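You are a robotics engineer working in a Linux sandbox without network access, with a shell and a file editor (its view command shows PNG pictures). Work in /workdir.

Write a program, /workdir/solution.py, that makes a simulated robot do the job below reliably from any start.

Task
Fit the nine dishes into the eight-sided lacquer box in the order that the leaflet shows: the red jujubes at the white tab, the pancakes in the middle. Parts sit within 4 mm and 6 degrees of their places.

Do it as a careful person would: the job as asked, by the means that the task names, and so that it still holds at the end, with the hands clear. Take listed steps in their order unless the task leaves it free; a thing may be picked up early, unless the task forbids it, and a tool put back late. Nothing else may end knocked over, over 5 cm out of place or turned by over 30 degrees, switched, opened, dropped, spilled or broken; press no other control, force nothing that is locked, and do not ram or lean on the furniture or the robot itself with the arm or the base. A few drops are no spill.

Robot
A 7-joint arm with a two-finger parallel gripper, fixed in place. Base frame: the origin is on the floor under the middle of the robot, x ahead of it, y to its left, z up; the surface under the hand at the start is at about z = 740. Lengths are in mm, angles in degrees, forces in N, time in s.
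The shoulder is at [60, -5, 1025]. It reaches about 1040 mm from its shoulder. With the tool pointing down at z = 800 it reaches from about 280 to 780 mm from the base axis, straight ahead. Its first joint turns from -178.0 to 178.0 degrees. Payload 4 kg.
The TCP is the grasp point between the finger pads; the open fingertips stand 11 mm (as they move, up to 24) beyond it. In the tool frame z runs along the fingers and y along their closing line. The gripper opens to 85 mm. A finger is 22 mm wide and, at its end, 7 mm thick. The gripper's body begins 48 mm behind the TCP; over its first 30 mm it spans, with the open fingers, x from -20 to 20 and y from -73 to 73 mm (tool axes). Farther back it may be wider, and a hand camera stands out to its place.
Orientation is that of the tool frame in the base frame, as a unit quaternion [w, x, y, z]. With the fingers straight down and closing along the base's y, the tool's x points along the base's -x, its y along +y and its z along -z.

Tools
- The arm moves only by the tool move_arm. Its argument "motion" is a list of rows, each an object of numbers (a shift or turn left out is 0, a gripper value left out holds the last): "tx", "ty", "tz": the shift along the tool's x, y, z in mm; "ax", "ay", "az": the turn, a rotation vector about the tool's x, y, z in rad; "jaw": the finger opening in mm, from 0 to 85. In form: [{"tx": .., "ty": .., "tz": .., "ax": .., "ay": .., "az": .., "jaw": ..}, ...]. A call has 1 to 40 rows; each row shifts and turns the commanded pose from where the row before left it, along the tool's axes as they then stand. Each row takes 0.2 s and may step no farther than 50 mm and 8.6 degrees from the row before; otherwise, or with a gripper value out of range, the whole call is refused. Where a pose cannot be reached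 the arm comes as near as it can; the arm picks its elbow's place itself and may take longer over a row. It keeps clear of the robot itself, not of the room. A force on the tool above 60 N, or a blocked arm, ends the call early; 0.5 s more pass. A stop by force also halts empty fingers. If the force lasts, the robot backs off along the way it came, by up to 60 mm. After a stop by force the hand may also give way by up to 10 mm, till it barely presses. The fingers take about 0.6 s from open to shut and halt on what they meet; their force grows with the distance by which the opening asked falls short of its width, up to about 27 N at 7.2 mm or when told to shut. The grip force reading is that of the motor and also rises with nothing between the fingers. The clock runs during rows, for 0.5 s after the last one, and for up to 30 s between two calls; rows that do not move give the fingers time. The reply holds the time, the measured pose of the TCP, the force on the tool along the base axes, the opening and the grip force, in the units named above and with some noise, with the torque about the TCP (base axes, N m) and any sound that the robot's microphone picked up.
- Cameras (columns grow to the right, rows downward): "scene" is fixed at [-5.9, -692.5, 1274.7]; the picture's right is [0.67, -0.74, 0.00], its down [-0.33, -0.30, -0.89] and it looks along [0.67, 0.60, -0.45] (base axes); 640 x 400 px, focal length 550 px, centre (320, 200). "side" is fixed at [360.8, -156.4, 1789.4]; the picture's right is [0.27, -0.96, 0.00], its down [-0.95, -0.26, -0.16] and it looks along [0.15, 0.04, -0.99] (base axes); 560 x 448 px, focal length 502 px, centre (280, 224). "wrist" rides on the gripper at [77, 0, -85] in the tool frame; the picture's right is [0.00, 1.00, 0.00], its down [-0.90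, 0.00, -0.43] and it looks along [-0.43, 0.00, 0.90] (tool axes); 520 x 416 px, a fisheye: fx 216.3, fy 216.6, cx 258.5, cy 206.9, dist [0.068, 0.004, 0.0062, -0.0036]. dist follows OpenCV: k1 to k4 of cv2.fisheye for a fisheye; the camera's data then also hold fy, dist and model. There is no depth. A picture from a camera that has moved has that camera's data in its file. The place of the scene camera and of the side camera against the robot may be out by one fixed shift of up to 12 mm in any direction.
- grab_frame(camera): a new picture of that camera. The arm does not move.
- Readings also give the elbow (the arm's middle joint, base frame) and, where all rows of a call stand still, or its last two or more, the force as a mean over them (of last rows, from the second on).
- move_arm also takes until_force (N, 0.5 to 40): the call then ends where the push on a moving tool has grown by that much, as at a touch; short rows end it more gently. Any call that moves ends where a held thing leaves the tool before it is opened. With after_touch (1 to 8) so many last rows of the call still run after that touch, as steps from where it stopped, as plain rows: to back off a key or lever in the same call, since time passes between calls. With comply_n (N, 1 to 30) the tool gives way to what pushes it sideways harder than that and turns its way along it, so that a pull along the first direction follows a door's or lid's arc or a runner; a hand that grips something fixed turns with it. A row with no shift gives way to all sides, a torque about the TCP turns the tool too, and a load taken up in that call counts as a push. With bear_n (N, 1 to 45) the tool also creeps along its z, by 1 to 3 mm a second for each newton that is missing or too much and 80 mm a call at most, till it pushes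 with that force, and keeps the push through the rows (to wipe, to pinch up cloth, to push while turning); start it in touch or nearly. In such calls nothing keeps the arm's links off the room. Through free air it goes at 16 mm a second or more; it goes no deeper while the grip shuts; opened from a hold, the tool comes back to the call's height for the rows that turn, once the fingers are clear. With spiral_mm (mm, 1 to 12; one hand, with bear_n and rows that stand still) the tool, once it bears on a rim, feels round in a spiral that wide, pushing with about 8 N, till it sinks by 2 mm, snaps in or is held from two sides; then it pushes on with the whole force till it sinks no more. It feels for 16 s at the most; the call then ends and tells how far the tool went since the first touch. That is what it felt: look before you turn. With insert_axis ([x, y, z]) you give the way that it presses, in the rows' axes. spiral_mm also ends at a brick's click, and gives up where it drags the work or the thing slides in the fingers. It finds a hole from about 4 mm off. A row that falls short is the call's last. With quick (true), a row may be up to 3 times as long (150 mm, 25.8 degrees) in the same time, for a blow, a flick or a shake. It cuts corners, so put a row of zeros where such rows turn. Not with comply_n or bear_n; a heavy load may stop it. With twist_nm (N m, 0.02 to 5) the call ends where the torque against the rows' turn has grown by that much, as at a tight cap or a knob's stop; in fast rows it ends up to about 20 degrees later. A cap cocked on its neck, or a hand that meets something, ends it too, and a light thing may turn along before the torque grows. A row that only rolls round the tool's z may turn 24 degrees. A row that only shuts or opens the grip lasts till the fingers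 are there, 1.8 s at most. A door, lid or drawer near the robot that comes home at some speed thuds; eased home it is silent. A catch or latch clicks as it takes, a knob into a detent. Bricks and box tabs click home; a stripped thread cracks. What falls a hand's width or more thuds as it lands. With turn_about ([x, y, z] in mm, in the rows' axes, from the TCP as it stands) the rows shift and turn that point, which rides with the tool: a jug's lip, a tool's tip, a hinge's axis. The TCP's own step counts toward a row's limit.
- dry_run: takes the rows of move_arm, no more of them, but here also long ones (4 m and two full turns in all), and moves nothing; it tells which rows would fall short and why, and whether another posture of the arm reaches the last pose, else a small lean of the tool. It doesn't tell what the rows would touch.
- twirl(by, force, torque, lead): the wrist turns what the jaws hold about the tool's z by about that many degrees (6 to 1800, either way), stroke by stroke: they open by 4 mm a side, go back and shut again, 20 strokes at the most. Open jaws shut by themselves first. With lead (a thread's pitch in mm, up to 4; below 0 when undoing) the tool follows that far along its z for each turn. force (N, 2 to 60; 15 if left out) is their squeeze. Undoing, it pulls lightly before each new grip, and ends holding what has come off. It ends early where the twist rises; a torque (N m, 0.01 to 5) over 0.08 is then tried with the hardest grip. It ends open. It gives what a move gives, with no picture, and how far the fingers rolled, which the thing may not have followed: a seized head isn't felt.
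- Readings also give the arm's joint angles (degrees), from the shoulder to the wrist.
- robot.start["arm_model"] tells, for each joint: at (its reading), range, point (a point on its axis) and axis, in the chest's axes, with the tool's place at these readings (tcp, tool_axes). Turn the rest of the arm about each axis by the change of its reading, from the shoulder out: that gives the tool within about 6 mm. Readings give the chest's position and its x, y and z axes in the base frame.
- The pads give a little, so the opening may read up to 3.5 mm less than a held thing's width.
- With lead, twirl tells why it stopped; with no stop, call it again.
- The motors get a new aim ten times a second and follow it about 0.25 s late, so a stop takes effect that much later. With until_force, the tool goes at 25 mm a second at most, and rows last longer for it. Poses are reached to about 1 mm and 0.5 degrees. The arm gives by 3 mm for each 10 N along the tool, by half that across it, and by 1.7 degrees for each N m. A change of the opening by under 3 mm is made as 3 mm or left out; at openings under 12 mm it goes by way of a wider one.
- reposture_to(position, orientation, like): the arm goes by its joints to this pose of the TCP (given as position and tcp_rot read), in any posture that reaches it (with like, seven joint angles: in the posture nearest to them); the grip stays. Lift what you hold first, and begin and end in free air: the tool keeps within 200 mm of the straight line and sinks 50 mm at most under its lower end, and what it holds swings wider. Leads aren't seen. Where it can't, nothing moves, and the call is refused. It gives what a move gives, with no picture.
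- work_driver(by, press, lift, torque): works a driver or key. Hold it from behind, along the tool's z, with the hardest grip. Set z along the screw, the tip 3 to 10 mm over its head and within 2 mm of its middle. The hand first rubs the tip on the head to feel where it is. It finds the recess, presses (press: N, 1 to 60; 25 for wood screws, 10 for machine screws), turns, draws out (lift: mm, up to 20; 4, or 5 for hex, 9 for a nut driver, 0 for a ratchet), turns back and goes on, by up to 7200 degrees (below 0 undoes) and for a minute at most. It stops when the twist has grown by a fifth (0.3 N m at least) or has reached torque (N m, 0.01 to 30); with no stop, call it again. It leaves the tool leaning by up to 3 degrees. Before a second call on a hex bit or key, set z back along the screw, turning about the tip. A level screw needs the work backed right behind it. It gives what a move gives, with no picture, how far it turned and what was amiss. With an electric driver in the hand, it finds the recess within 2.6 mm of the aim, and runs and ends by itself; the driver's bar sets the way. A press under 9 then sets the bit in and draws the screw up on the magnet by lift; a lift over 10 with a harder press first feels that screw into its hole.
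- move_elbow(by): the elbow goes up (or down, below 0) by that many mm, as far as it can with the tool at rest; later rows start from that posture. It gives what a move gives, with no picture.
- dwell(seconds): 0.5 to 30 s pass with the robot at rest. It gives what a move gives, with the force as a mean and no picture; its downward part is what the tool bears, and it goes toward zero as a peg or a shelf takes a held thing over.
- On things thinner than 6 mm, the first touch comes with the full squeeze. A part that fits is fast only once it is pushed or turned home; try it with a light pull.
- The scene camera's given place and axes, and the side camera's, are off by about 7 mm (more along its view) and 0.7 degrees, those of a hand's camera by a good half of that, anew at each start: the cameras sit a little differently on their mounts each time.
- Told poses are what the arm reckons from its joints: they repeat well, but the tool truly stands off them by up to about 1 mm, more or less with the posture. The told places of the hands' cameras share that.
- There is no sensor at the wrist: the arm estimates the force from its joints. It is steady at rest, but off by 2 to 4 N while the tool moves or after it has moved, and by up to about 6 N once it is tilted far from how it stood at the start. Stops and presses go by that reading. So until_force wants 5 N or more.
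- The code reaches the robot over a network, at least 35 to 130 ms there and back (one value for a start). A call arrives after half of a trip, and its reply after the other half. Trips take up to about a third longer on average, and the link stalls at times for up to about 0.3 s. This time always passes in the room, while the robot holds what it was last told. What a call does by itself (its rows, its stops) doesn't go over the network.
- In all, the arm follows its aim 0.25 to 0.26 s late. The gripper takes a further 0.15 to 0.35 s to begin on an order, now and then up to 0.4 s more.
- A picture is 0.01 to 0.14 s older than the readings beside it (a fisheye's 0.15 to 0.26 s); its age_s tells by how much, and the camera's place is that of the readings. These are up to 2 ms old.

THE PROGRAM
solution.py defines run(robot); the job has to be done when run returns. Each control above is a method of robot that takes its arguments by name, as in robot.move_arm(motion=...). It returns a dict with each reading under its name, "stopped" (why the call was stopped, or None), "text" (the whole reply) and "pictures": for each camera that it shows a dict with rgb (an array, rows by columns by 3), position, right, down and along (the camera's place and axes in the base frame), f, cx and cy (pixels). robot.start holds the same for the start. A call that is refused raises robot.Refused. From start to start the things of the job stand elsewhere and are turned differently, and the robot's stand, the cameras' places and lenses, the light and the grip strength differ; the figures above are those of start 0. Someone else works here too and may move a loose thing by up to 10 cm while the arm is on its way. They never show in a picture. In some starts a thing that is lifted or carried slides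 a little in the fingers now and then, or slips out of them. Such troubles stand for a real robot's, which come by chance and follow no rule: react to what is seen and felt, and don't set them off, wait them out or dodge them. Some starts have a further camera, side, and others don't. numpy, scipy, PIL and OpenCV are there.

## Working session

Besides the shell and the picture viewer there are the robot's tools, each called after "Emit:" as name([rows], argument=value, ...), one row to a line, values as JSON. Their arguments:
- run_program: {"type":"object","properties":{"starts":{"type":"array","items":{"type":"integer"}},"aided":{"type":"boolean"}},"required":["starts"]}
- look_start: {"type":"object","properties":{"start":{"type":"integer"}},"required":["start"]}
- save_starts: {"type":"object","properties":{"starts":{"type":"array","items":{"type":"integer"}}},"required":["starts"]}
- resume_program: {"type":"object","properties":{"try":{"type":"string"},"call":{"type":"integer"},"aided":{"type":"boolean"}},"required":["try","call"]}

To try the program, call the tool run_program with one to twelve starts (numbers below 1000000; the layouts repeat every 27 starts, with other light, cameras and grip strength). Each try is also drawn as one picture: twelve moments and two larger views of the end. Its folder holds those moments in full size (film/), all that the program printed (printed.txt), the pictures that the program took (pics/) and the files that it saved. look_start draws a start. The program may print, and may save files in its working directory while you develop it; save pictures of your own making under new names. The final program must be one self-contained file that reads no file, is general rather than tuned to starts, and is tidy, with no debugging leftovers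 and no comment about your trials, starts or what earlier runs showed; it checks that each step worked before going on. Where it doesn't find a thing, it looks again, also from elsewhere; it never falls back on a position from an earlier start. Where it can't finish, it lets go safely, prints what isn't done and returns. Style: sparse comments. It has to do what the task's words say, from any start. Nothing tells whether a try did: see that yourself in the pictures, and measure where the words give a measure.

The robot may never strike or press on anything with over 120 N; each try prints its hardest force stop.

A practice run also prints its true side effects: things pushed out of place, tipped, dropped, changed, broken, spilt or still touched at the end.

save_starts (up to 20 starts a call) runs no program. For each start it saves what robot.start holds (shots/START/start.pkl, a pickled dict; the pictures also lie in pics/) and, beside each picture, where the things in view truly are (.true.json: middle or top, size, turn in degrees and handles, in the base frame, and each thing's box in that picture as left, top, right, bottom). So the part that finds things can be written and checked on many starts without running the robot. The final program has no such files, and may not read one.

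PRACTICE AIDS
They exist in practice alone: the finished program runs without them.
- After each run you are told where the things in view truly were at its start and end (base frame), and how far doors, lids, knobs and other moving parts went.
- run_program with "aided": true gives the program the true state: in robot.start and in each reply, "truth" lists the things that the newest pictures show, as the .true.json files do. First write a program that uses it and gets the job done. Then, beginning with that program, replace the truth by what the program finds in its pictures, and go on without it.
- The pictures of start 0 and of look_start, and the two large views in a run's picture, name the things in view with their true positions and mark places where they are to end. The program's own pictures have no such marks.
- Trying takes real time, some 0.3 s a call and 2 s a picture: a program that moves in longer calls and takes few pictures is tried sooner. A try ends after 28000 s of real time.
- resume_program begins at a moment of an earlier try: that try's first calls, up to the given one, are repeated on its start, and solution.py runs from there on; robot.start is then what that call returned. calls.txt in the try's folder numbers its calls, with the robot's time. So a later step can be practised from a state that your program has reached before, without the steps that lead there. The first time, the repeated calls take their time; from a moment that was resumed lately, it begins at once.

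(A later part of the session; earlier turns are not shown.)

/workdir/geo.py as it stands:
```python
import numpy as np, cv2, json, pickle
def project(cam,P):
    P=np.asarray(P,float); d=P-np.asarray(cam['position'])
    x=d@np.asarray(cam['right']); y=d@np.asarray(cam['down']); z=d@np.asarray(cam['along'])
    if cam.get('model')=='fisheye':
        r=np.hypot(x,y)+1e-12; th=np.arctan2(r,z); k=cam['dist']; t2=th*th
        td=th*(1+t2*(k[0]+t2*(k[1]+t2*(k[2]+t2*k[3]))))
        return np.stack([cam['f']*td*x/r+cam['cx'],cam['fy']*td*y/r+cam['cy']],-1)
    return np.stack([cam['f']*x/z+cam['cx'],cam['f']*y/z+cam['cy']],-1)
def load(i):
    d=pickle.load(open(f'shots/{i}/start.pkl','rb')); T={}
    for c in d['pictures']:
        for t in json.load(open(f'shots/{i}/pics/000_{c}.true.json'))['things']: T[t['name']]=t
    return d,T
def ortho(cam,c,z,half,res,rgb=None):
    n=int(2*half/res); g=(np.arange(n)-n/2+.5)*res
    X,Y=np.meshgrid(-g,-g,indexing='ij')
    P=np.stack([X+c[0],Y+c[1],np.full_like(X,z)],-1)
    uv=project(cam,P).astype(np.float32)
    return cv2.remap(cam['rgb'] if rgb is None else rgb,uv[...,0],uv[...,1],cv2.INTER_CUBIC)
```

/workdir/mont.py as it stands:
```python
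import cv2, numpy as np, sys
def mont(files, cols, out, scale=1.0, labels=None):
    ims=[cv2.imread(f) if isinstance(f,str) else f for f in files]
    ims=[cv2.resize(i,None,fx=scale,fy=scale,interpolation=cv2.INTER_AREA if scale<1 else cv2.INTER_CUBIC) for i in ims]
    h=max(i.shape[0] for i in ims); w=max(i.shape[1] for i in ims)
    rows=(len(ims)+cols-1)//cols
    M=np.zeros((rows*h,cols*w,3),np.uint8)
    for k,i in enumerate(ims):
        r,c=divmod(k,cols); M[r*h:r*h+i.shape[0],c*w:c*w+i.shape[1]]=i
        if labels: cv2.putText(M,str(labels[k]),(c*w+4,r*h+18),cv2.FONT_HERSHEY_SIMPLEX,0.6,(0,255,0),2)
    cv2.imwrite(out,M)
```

```bash
cd /workdir && cat dims2.py; python3 -c "
import pickle,glob,numpy as np,cv2
from mont import mont
fs=sorted(glob.glob('runs/006_start8/rec_*.pkl'))
R=[pickle.load(open(f,'rb')) for f in fs]
idx=[0,1,2,3,5,7,10,11,12,13,38,46]
mont([np.ascontiguousarray(R[i]['cam']['rgb'][...,::-1]) for i in idx],4,'v/a.png',0.9,[R[i]['tag'] for i in idx])
print({k:v for k,v in R[0]['cam'].items() if k!='rgb'})
print(R[0]['truth'])
"
```

```text
from dims import *
def samples(x,k,cc):
    E=edges(x,k); out=[]; C=cc['position']
    top=E[0]; n=len(top)
    def facing(P,i):
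        e=P[(i+1)%n]-P[i]; nr=np.array([e[1],-e[0],0]); return nr@(C-P[i])/np.linalg.norm(nr)/np.linalg.norm(C-P[i])
    for i in range(n):
        f=facing(top,i)
        if f<-0.02: out.append((0,i,0,(i+1)%n,1))
        elif f>0.1: out.append((1,i,1,(i+1)%n,1))
        g=facing(top,(i-1)%n)
        if f>0.05 and g<-0.05: out.append((0,i,1,i,1))
        if f<-0.05 and g>0.05: out.append((1,i,0,i,1))
        if k==len(names):
            f=facing(E[2],i)
            if f<-0.1: out.append((2,i,2,(i+1)%n,-1))
            elif f>0.05: out.append((3,i,3,(i+1)%n,-1))
    return out
x=x0.copy()
L=[np.log(c['rgb']+8) for c in cams]
for it,W in enumerate([7,5,4,3,2.5,2,2]):
    obs=[]
    for ci,c in enumerate(cams):
        cc=corr(c,x[:7])
        for k in range(len(names)+1):
            E=edges(x,k)
            for (a,i,b,j,pol) in samples(x,k,cc):
                t=np.linspace(.12,.88,7)[:,None]; P=E[a][i]*(1-t)+E[b][j]*t
                u=project(cc,P); tg=project(cc,P+(E[b][j]-E[a][i])*1e-3)-u; tg/=np.linalg.norm(tg,axis=1)[:,None]
                nr=np.c_[-tg[:,1],tg[:,0]]
                ok=(np.hypot(u[:,0]-260,u[:,1]-208)<235)&(u[:,1]>12)&((u[:,1]<235)|((abs(u[:,0]-260)<62)&(u[:,1]<330)))
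                if not ok.any(): continue
                s=np.arange(-W-1,W+1.01,.25); Q=u[:,None]+s[None,:,None]*nr[:,None]
                ch=1 if pol==1 else 0
                pr=map_coordinates(c['rgb'][...,ch],[Q[...,1],Q[...,0]],order=3,prefilter=True,mode='nearest')
                g=(pr[:,4:]-pr[:,:-4])*(1 if pol in(1,2) else -1); ss=s[2:-2]
                if pol==2: g=np.abs(g)
                m=g.argmax(1)
                for q in range(7):
                    if ok[q] and 0<m[q]<len(ss)-1 and g[q,m[q]]>(8 if pol!=2 else 4):
                        y0,y1,y2=g[q,m[q]-1:m[q]+2]; o=ss[m[q]]+.25*.5*(y0-y2)/(y0-2*y1+y2)
                        obs.append((ci,k,a,i,b,j,t[q,0],*(u[q]+o*nr[q]),*nr[q],pol))
    O=np.array(obs); I=O[:,:6].astype(int)
    def res(x):
        V=np.zeros((len(names)+1,4,8,3))
        for k in range(len(names)+1):
            for a,P in enumerate(edges(x,k)): V[k,a,:len(P)]=P
        P=V[I[:,1],I[:,2],I[:,3]]*(1-O[:,6:7])+V[I[:,1],I[:,4],I[:,5]]*O[:,6:7]
        r=np.zeros(len(O))
        for ci,c in enumerate(cams):
            m=I[:,0]==ci; r[m]=((project(corr(c,x[:7]),P[m])-O[m,7:9])*O[m,9:11]).sum(1)
        w=np.full(len(x),0.01); w[6]=1; w[7:19]=0.05 if it>2 else 5; w[18]=50
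        return np.r_[r,(x-x0)*w]
    s=least_squares(res,x,loss='cauchy',f_scale=max(.3,W/6)); x=s.x
    r=s.fun[:len(O)]; print(it,len(O),np.median(abs(r)).round(3),x[:19].round(2).tolist())
print(np.round(x[19:].reshape(-1,3)-x0[19:].reshape(-1,3),2))
for ci in range(len(cams)): print(ci,np.median(abs(r[I[:,0]==ci])).round(2),end=';')
draw(x)
{'position': array([ 522.7,  212.6, 1064.1]), 'right': array([-5.377e-01,  8.432e-01, -4.000e-04]), 'down': array([0.76  , 0.4849, 0.4327]), 'along': array([ 0.365 ,  0.2323, -0.9016]), 'f': 216.3, 'cx': 258.5, 'cy': 206.9, 'fy': 216.6, 'dist': array([ 0.068 ,  0.004 ,  0.0062, -0.0036]), 'model': 'fisheye', 'age_s': 0.213}
{'eight-sided lacquer box': {'name': 'eight-sided lacquer box', 'centre': [630.0, 26.0, 753.0], 'size': [191.0, 207.0, 26.0], 'yaw': -92.0, 'tilt': 0, 'foot_top_z': [740.0, 766.0]}, 'jujube dish': {'name': 'jujube dish', 'centre': [661.0, -161.0, 760.0], 'size': [71.0, 56.0, 32.0], 'yaw': -168.0, 'tilt': 0, 'foot_top_z': [744.0, 776.0]}, 'chestnut dish': {'name': 'chestnut dish', 'centre': [675.0, 242.0, 760.0], 'size': [71.0, 56.0, 32.0], 'yaw': -128.0, 'tilt': 0, 'foot_top_z': [744.0, 776.0]}, 'sesame sweet dish': {'name': 'sesame sweet dish', 'centre': [539.0, 249.0, 760.0], 'size': [71.0, 56.0, 32.0], 'yaw': -13.0, 'tilt': 0, 'foot_top_z': [744.0, 776.0]}, 'pine nut dish': {'name': 'pine nut dish', 'centre': [501.0, -165.0, 760.0], 'size': [71.0, 56.0, 32.0], 'yaw': 72.0, 'tilt': 0, 'foot_top_z': [744.0, 776.0]}, 'ginkgo nut dish': {'name': 'ginkgo nut dish', 'centre': [681.0, 357.0, 760.0], 'size': [71.0, 56.0, 32.0], 'yaw': -73.0, 'tilt': 0, 'foot_top_z': [744.0, 776.0]}, 'persimmon dish': {'name': 'persimmon dish', 'centre': [506.0, -335.0, 760.0], 'size': [71.0, 56.0, 32.0], 'yaw': -98.0, 'tilt': 0, 'foot_top_z':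 [744.0, 776.0]}, 'walnut dish': {'name': 'walnut dish', 'centre': [666.0, -331.0, 760.0], 'size': [71.0, 56.0, 32.0], 'yaw': -73.0, 'tilt': 0, 'foot_top_z': [744.0, 776.0]}, 'rice puff dish': {'name': 'rice puff dish', 'centre': [546.0, 365.0, 760.0], 'size': [71.0, 56.0, 32.0], 'yaw': 77.0, 'tilt': 0, 'foot_top_z': [744.0, 776.0]}, 'pancake dish': {'name': 'pancake dish', 'centre': [584.0, -248.0, 767.0], 'size': [59.0, 59.0, 46.0], 'yaw': -78.0, 'tilt': 0, 'foot_top_z': [744.0, 790.0]}, 'grey feast tray': {'name': 'grey feast tray', 'centre': [584.0, -248.0, 746.0], 'size': [290.0, 280.0, 13.0], 'yaw': -88.0, 'tilt': 0, 'foot_top_z': [740.0, 753.0]}, 'platter leaflet': {'name': 'platter leaflet', 'centre': [873.0, 119.0, 873.0], 'size': [420.0, 193.0, 265.0], 'yaw': -89.0, 'tilt': 0, 'foot_top_z': [740.0, 1005.0]}, 'cream feast tray': {'name': 'cream feast tray', 'centre': [610.0, 303.0, 746.0], 'size': [240.0, 280.0, 13.0], 'yaw': -93.0, 'tilt': 0, 'foot_top_z': [740.0, 753.0]}, 'blue shorts': {'name': 'blue shorts', 'centre': [761.0, 578.0, 773.0], 'corners': [[866.0, 523.0, 741.0], [835.0, 671.0, 774.0], [612.0, 616.0, 742.0], [637.0, 497.0, 743.0]], 'top_z': 855.0, 'own_corners': [[771.0, 624.0, 741.0], [642.0, 615.0, 741.0], [643.0, 510.0, 746.0], [791.0, 485.0, 742.0]], 'lies_open': 0.18, 'neck': [685.0, 558.0, 741.0]}}
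```

View /workdir/v/a.png

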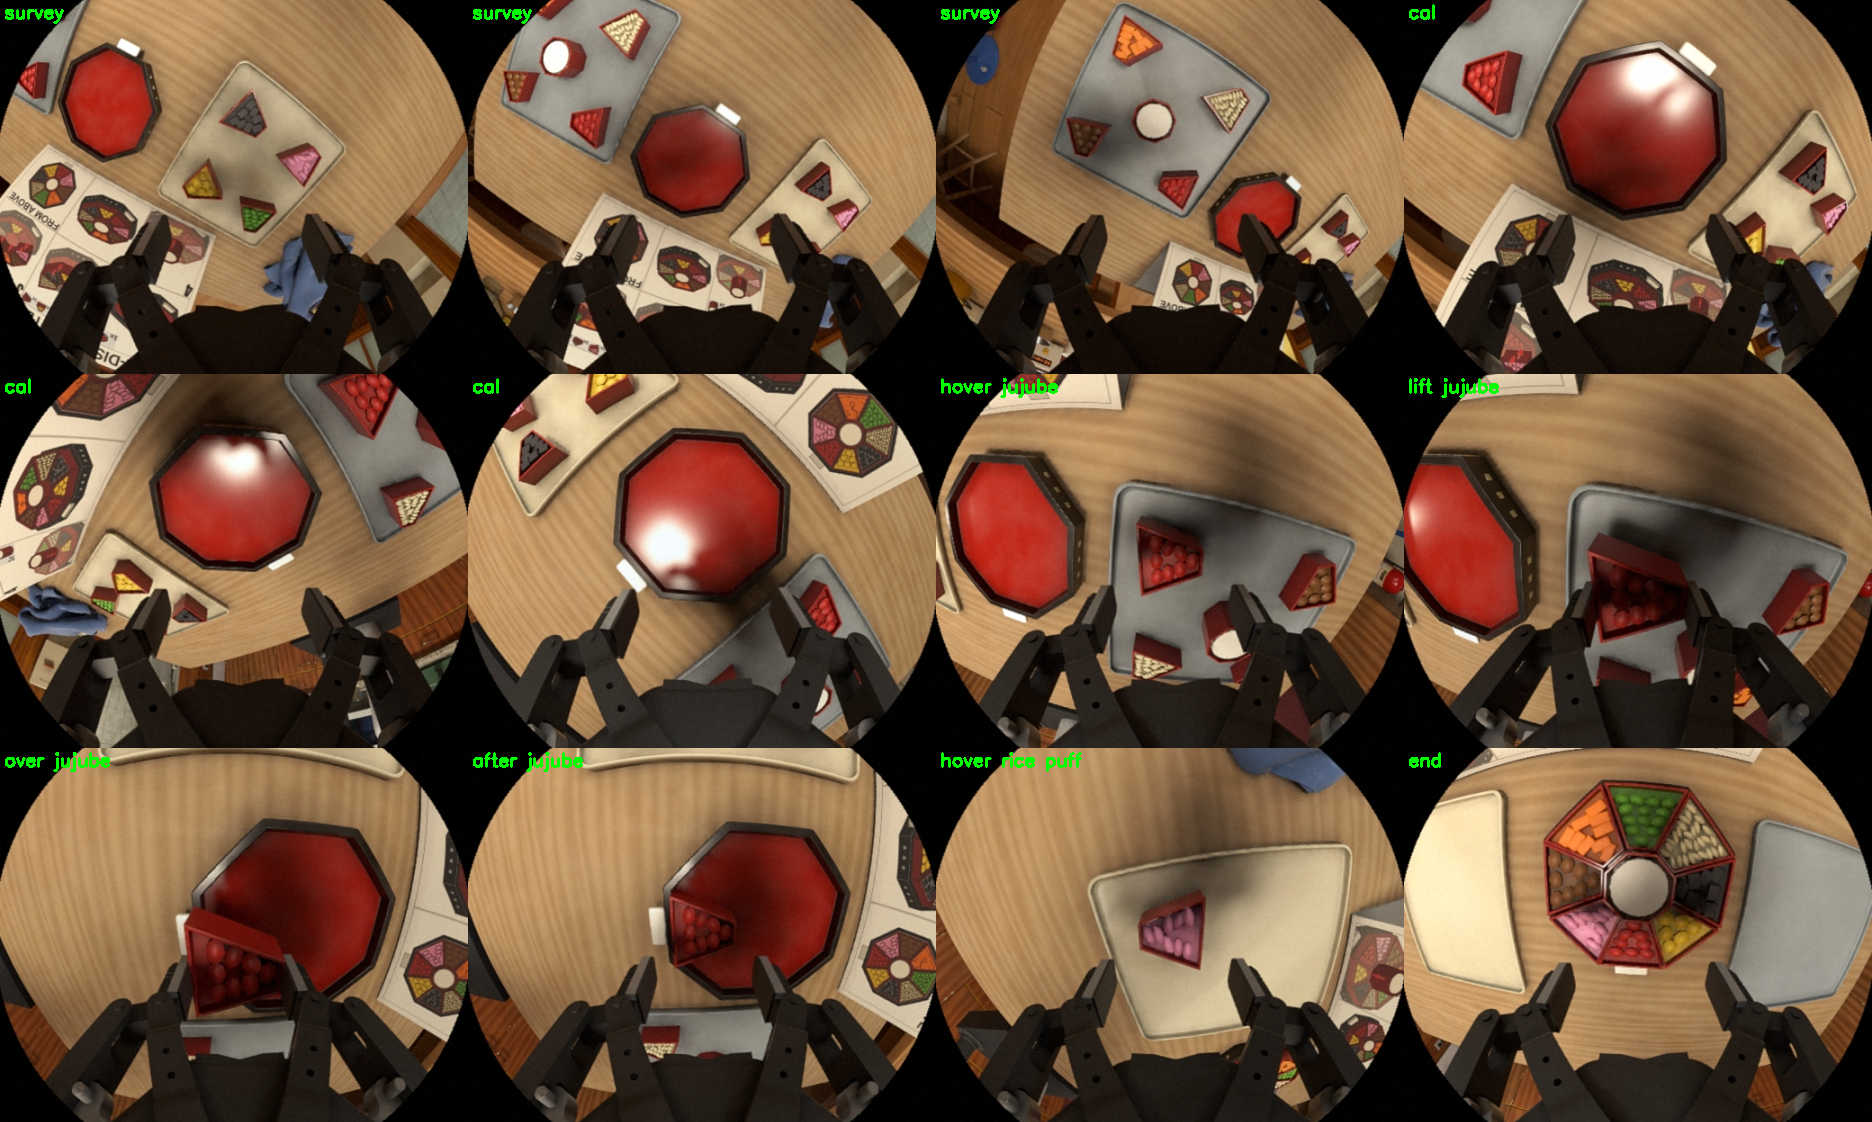

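```bash
cd /workdir && python3 -c "
import pickle,glob,numpy as np,cv2
from mont import mont
ims=[];L=[]
for s,t in ((10,'over walnut'),(11,'hover sesame sweet'),(19,'over rice puff'),(20,'hover walnut'),(21,'over pancake'),(22,'lift sesame sweet'),(24,'hover walnut'),(24,'after persimmon')):
  for f in sorted(glob.glob(f'runs/006_start{s}/rec_*.pkl')):
    r=pickle.load(open(f,'rb'))
    if r['tag']==t: ims.append(np.ascontiguousarray(r['cam']['rgb'][...,::-1])); L.append(f'{s} {t}'); break
mont(ims,4,'v/a.png',0.95,L)
"
```

```text
(no output)
```

View /workdir/v/a.png

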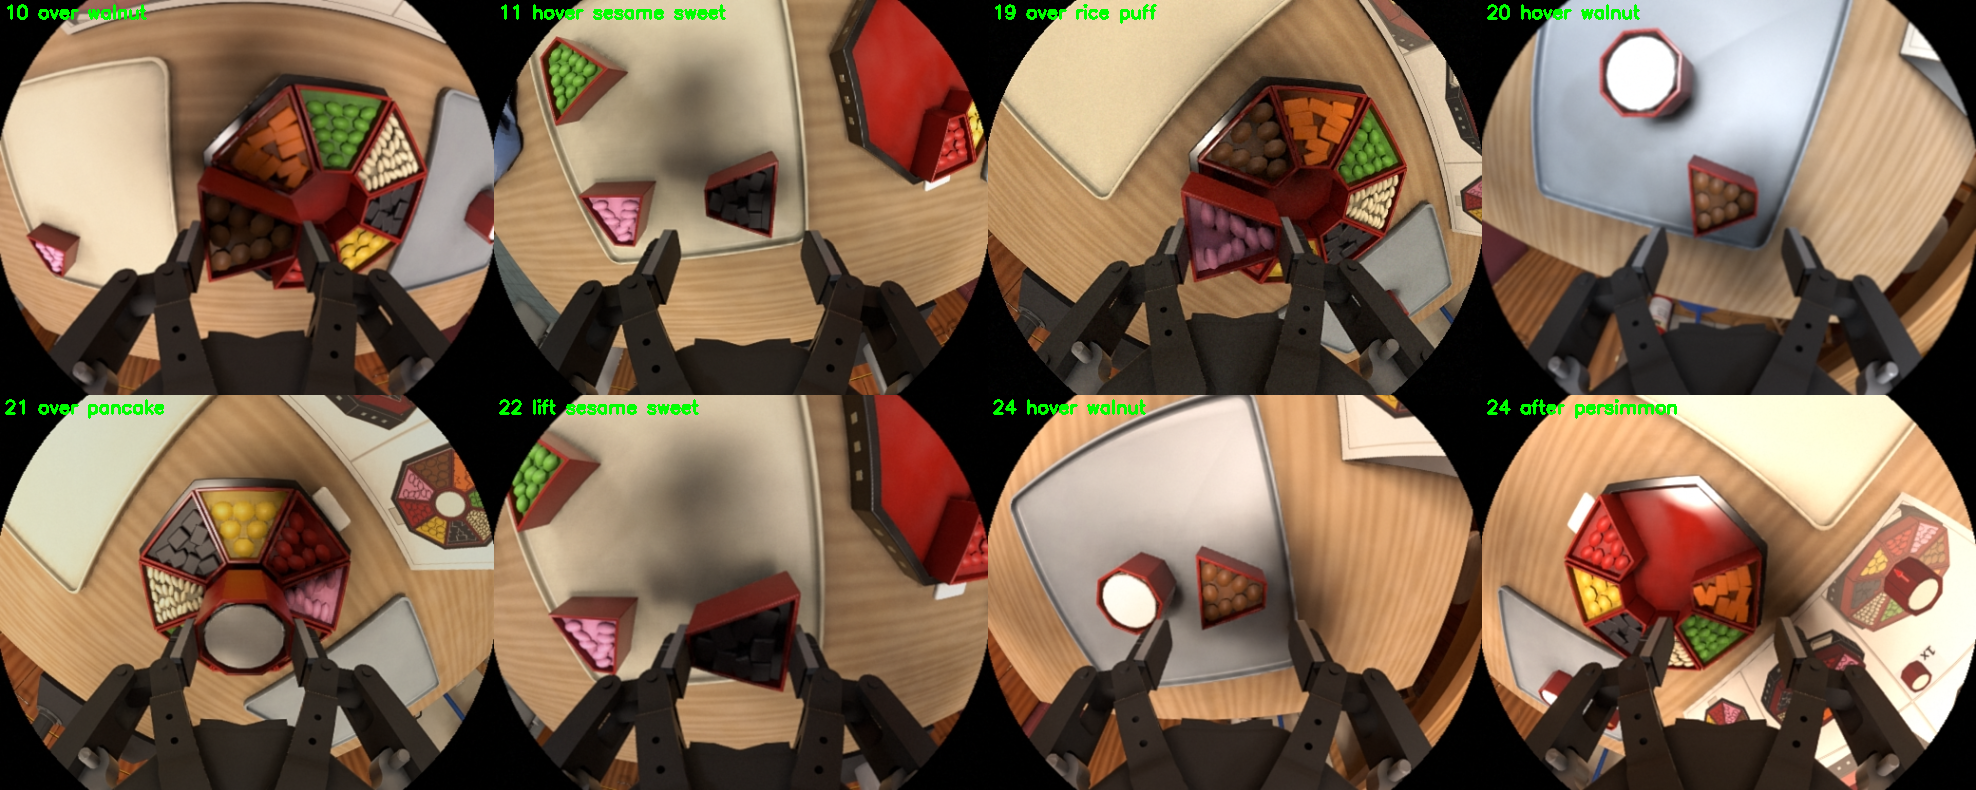

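```bash
cd /workdir && python3 -c "
from geo import *
from mont import mont
from scipy.spatial.transform import Rotation as Rot
ims=[]
for i in range(27):
    d,T=load(i); t=T['eight-sided lacquer box']; a=np.radians(t['yaw']); b=np.array(t['centre'][:2])+8*np.array([-np.sin(a),np.cos(a)])
    r=max(np.linalg.norm(b+65*np.array([np.sin(a+k*np.pi/4),-np.cos(a+k*np.pi/4)])-[60,0]) for k in range(8))
    c=d['pictures']['wrist']; q=d['tcp_rot']; R=Rot.from_quat([*q[1:],q[0]]).as_matrix()
    print(i,b.round(),t['yaw'],'wrist',round(np.hypot(r,835+309.5-1025)),(R.T@(c['position']-np.array(d['position']))).round(),c['f'],c['cx'],c['cy'],c['rgb'].shape,np.round(d['chest position']),np.round(d['position']))
    ims.append(np.ascontiguousarray(ortho(c,(500,-120),740,520,3.2)[...,::-1]))
mont(ims,7,'v/a.png',0.85,list(range(27)))
"
```

```text
0 [638. -43.] -90.0 wrist 655 [ 76.   0. -84.] 216.3 258.5 206.9 (416, 520, 3) [   0.   -0. 1025.] [ 448. -101. 1066.]
1 [634. 118.] -89.0 wrist 661 [ 77.  -0. -85.] 216.3 258.5 206.9 (416, 520, 3) [   0.   -0. 1025.] [ 444. -120. 1058.]
2 [ 453. -516.] -140.0 wrist 724 [ 77.   0. -84.] 216.3 258.5 206.9 (416, 520, 3) [  -0.   -0. 1025.] [ 492. -231. 1035.]
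3 [637. 113.] -88.0 wrist 663 [ 77.   0. -84.] 216.3 258.5 206.9 (416, 520, 3) [  -0.    0. 1025.] [ 451.  156. 1049.]
4 [ 523. -447.] -143.0 wrist 718 [ 77.   0. -84.] 216.3 258.5 206.9 (416, 520, 3) [   0.    0. 1025.] [ 487. -240. 1003.]
5 [ 473. -478.] -135.0 wrist 706 [ 77.  -0. -84.] 216.3 258.5 206.9 (416, 520, 3) [  -0.    0. 1025.] [ 468. -276. 1069.]
6 [652.  48.] -95.0 wrist 669 [ 77.  -0. -85.] 216.3 258.5 206.9 (416, 520, 3) [   0.   -0. 1025.] [ 484.  247. 1018.]
7 [ 523. -419.] -135.0 wrist 699 [ 76.   0. -84.] 216.3 258.5 206.9 (416, 520, 3) [  -0.    0. 1025.] [ 499. -214. 1056.]
8 [638.  26.] -92.0 wrist 654 [ 77.   0. -84.] 216.3 258.5 206.9 (416, 520, 3) [  -0.    0. 1025.] [ 538.  -77. 1025.]
9 [604.  73.] -90.0 wrist 625 [ 77.  -0. -84.] 216.3 258.5 206.9 (416, 520, 3) [   0.    0. 1025.] [ 465.  282. 1046.]
10 [619.   7.] -91.0 wrist 635 [ 77.   0. -84.] 216.3 258.5 206.9 (416, 520, 3) [   0.    0. 1025.] [ 471. -272. 1004.]
11 [611.  58.] -81.0 wrist 630 [ 77.   0. -84.] 216.3 258.5 206.9 (416, 520, 3) [  -0.    0. 1025.] [ 451. -232. 1065.]
12 [611.  94.] -94.0 wrist 634 [ 77.  -0. -84.] 216.3 258.5 206.9 (416, 520, 3) [   0.   -0. 1025.] [ 473.  243. 1055.]
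13 [ 528. -444.] -137.0 wrist 720 [ 77.  -1. -84.] 216.3 258.5 206.9 (416, 520, 3) [   0.    0. 1025.] [  36. -374. 1067.]
14 [ 411. -475.] -132.0 wrist 665 [ 77.  -0. -84.] 216.3 258.5 206.9 (416, 520, 3) [   0.    0. 1025.] [ 128. -442.  996.]
15 [ 545. -388.] -133.0 wrist 696 [ 77.   0. -84.] 216.3 258.5 206.9 (416, 520, 3) [  -0.   -0. 1025.] [ 529. -124.  980.]
16 [639.  38.] -96.0 wrist 655 [ 77.  -0. -84.] 216.3 258.5 206.9 (416, 520, 3) [   0.    0. 1025.] [ 466. -235. 1010.]
17 [577.  55.] -98.0 wrist 595 [ 77.  -0. -84.] 216.3 258.5 206.9 (416, 520, 3) [   0.    0. 1025.] [ 367.  278. 1041.]
18 [602.  95.] -92.0 wrist 625 [ 77.   0. -84.] 216.3 258.5 206.9 (416, 520, 3) [   0.   -0. 1025.] [ 452. -303. 1058.]
19 [610.  10.] -89.0 wrist 627 [ 77.   0. -84.] 216.3 258.5 206.9 (416, 520, 3) [   0.   -0. 1025.] [ 442.  -80. 1074.]
20 [603.  57.] -92.0 wrist 622 [ 76.  -0. -84.] 216.3 258.5 206.9 (416, 520, 3) [   0.    0. 1025.] [ 449.   96. 1089.]
21 [618.  47.] 89.0 wrist 636 [ 77.   0. -84.] 216.3 258.5 206.9 (416, 520, 3) [  -0.   -0. 1025.] [ 420.  188. 1030.]
22 [638.  65.] -90.0 wrist 657 [ 77.  -1. -84.] 216.3 258.5 206.9 (416, 520, 3) [  -0.   -0. 1025.] [ 366. -279. 1004.]
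23 [ 427. -501.] -136.0 wrist 695 [ 76.  -0. -84.] 216.3 258.5 206.9 (416, 520, 3) [  -0.   -0. 1025.] [ 360. -271. 1009.]
24 [647.   7.] -98.0 wrist 662 [ 77.   1. -84.] 216.3 258.5 206.9 (416, 520, 3) [   0.    0. 1025.] [ 454.   79. 1077.]
25 [610.  -2.] -97.0 wrist 626 [ 77.  -0. -85.] 216.3 258.5 206.9 (416, 520, 3) [   0.    0. 1025.] [ 480.  254. 1001.]
26 [619. -11.] -94.0 wrist 635 [ 77.   0. -85.] 216.3 258.5 206.9 (416, 520, 3) [   0.   -0. 1025.] [ 366.  279. 1042.]
```

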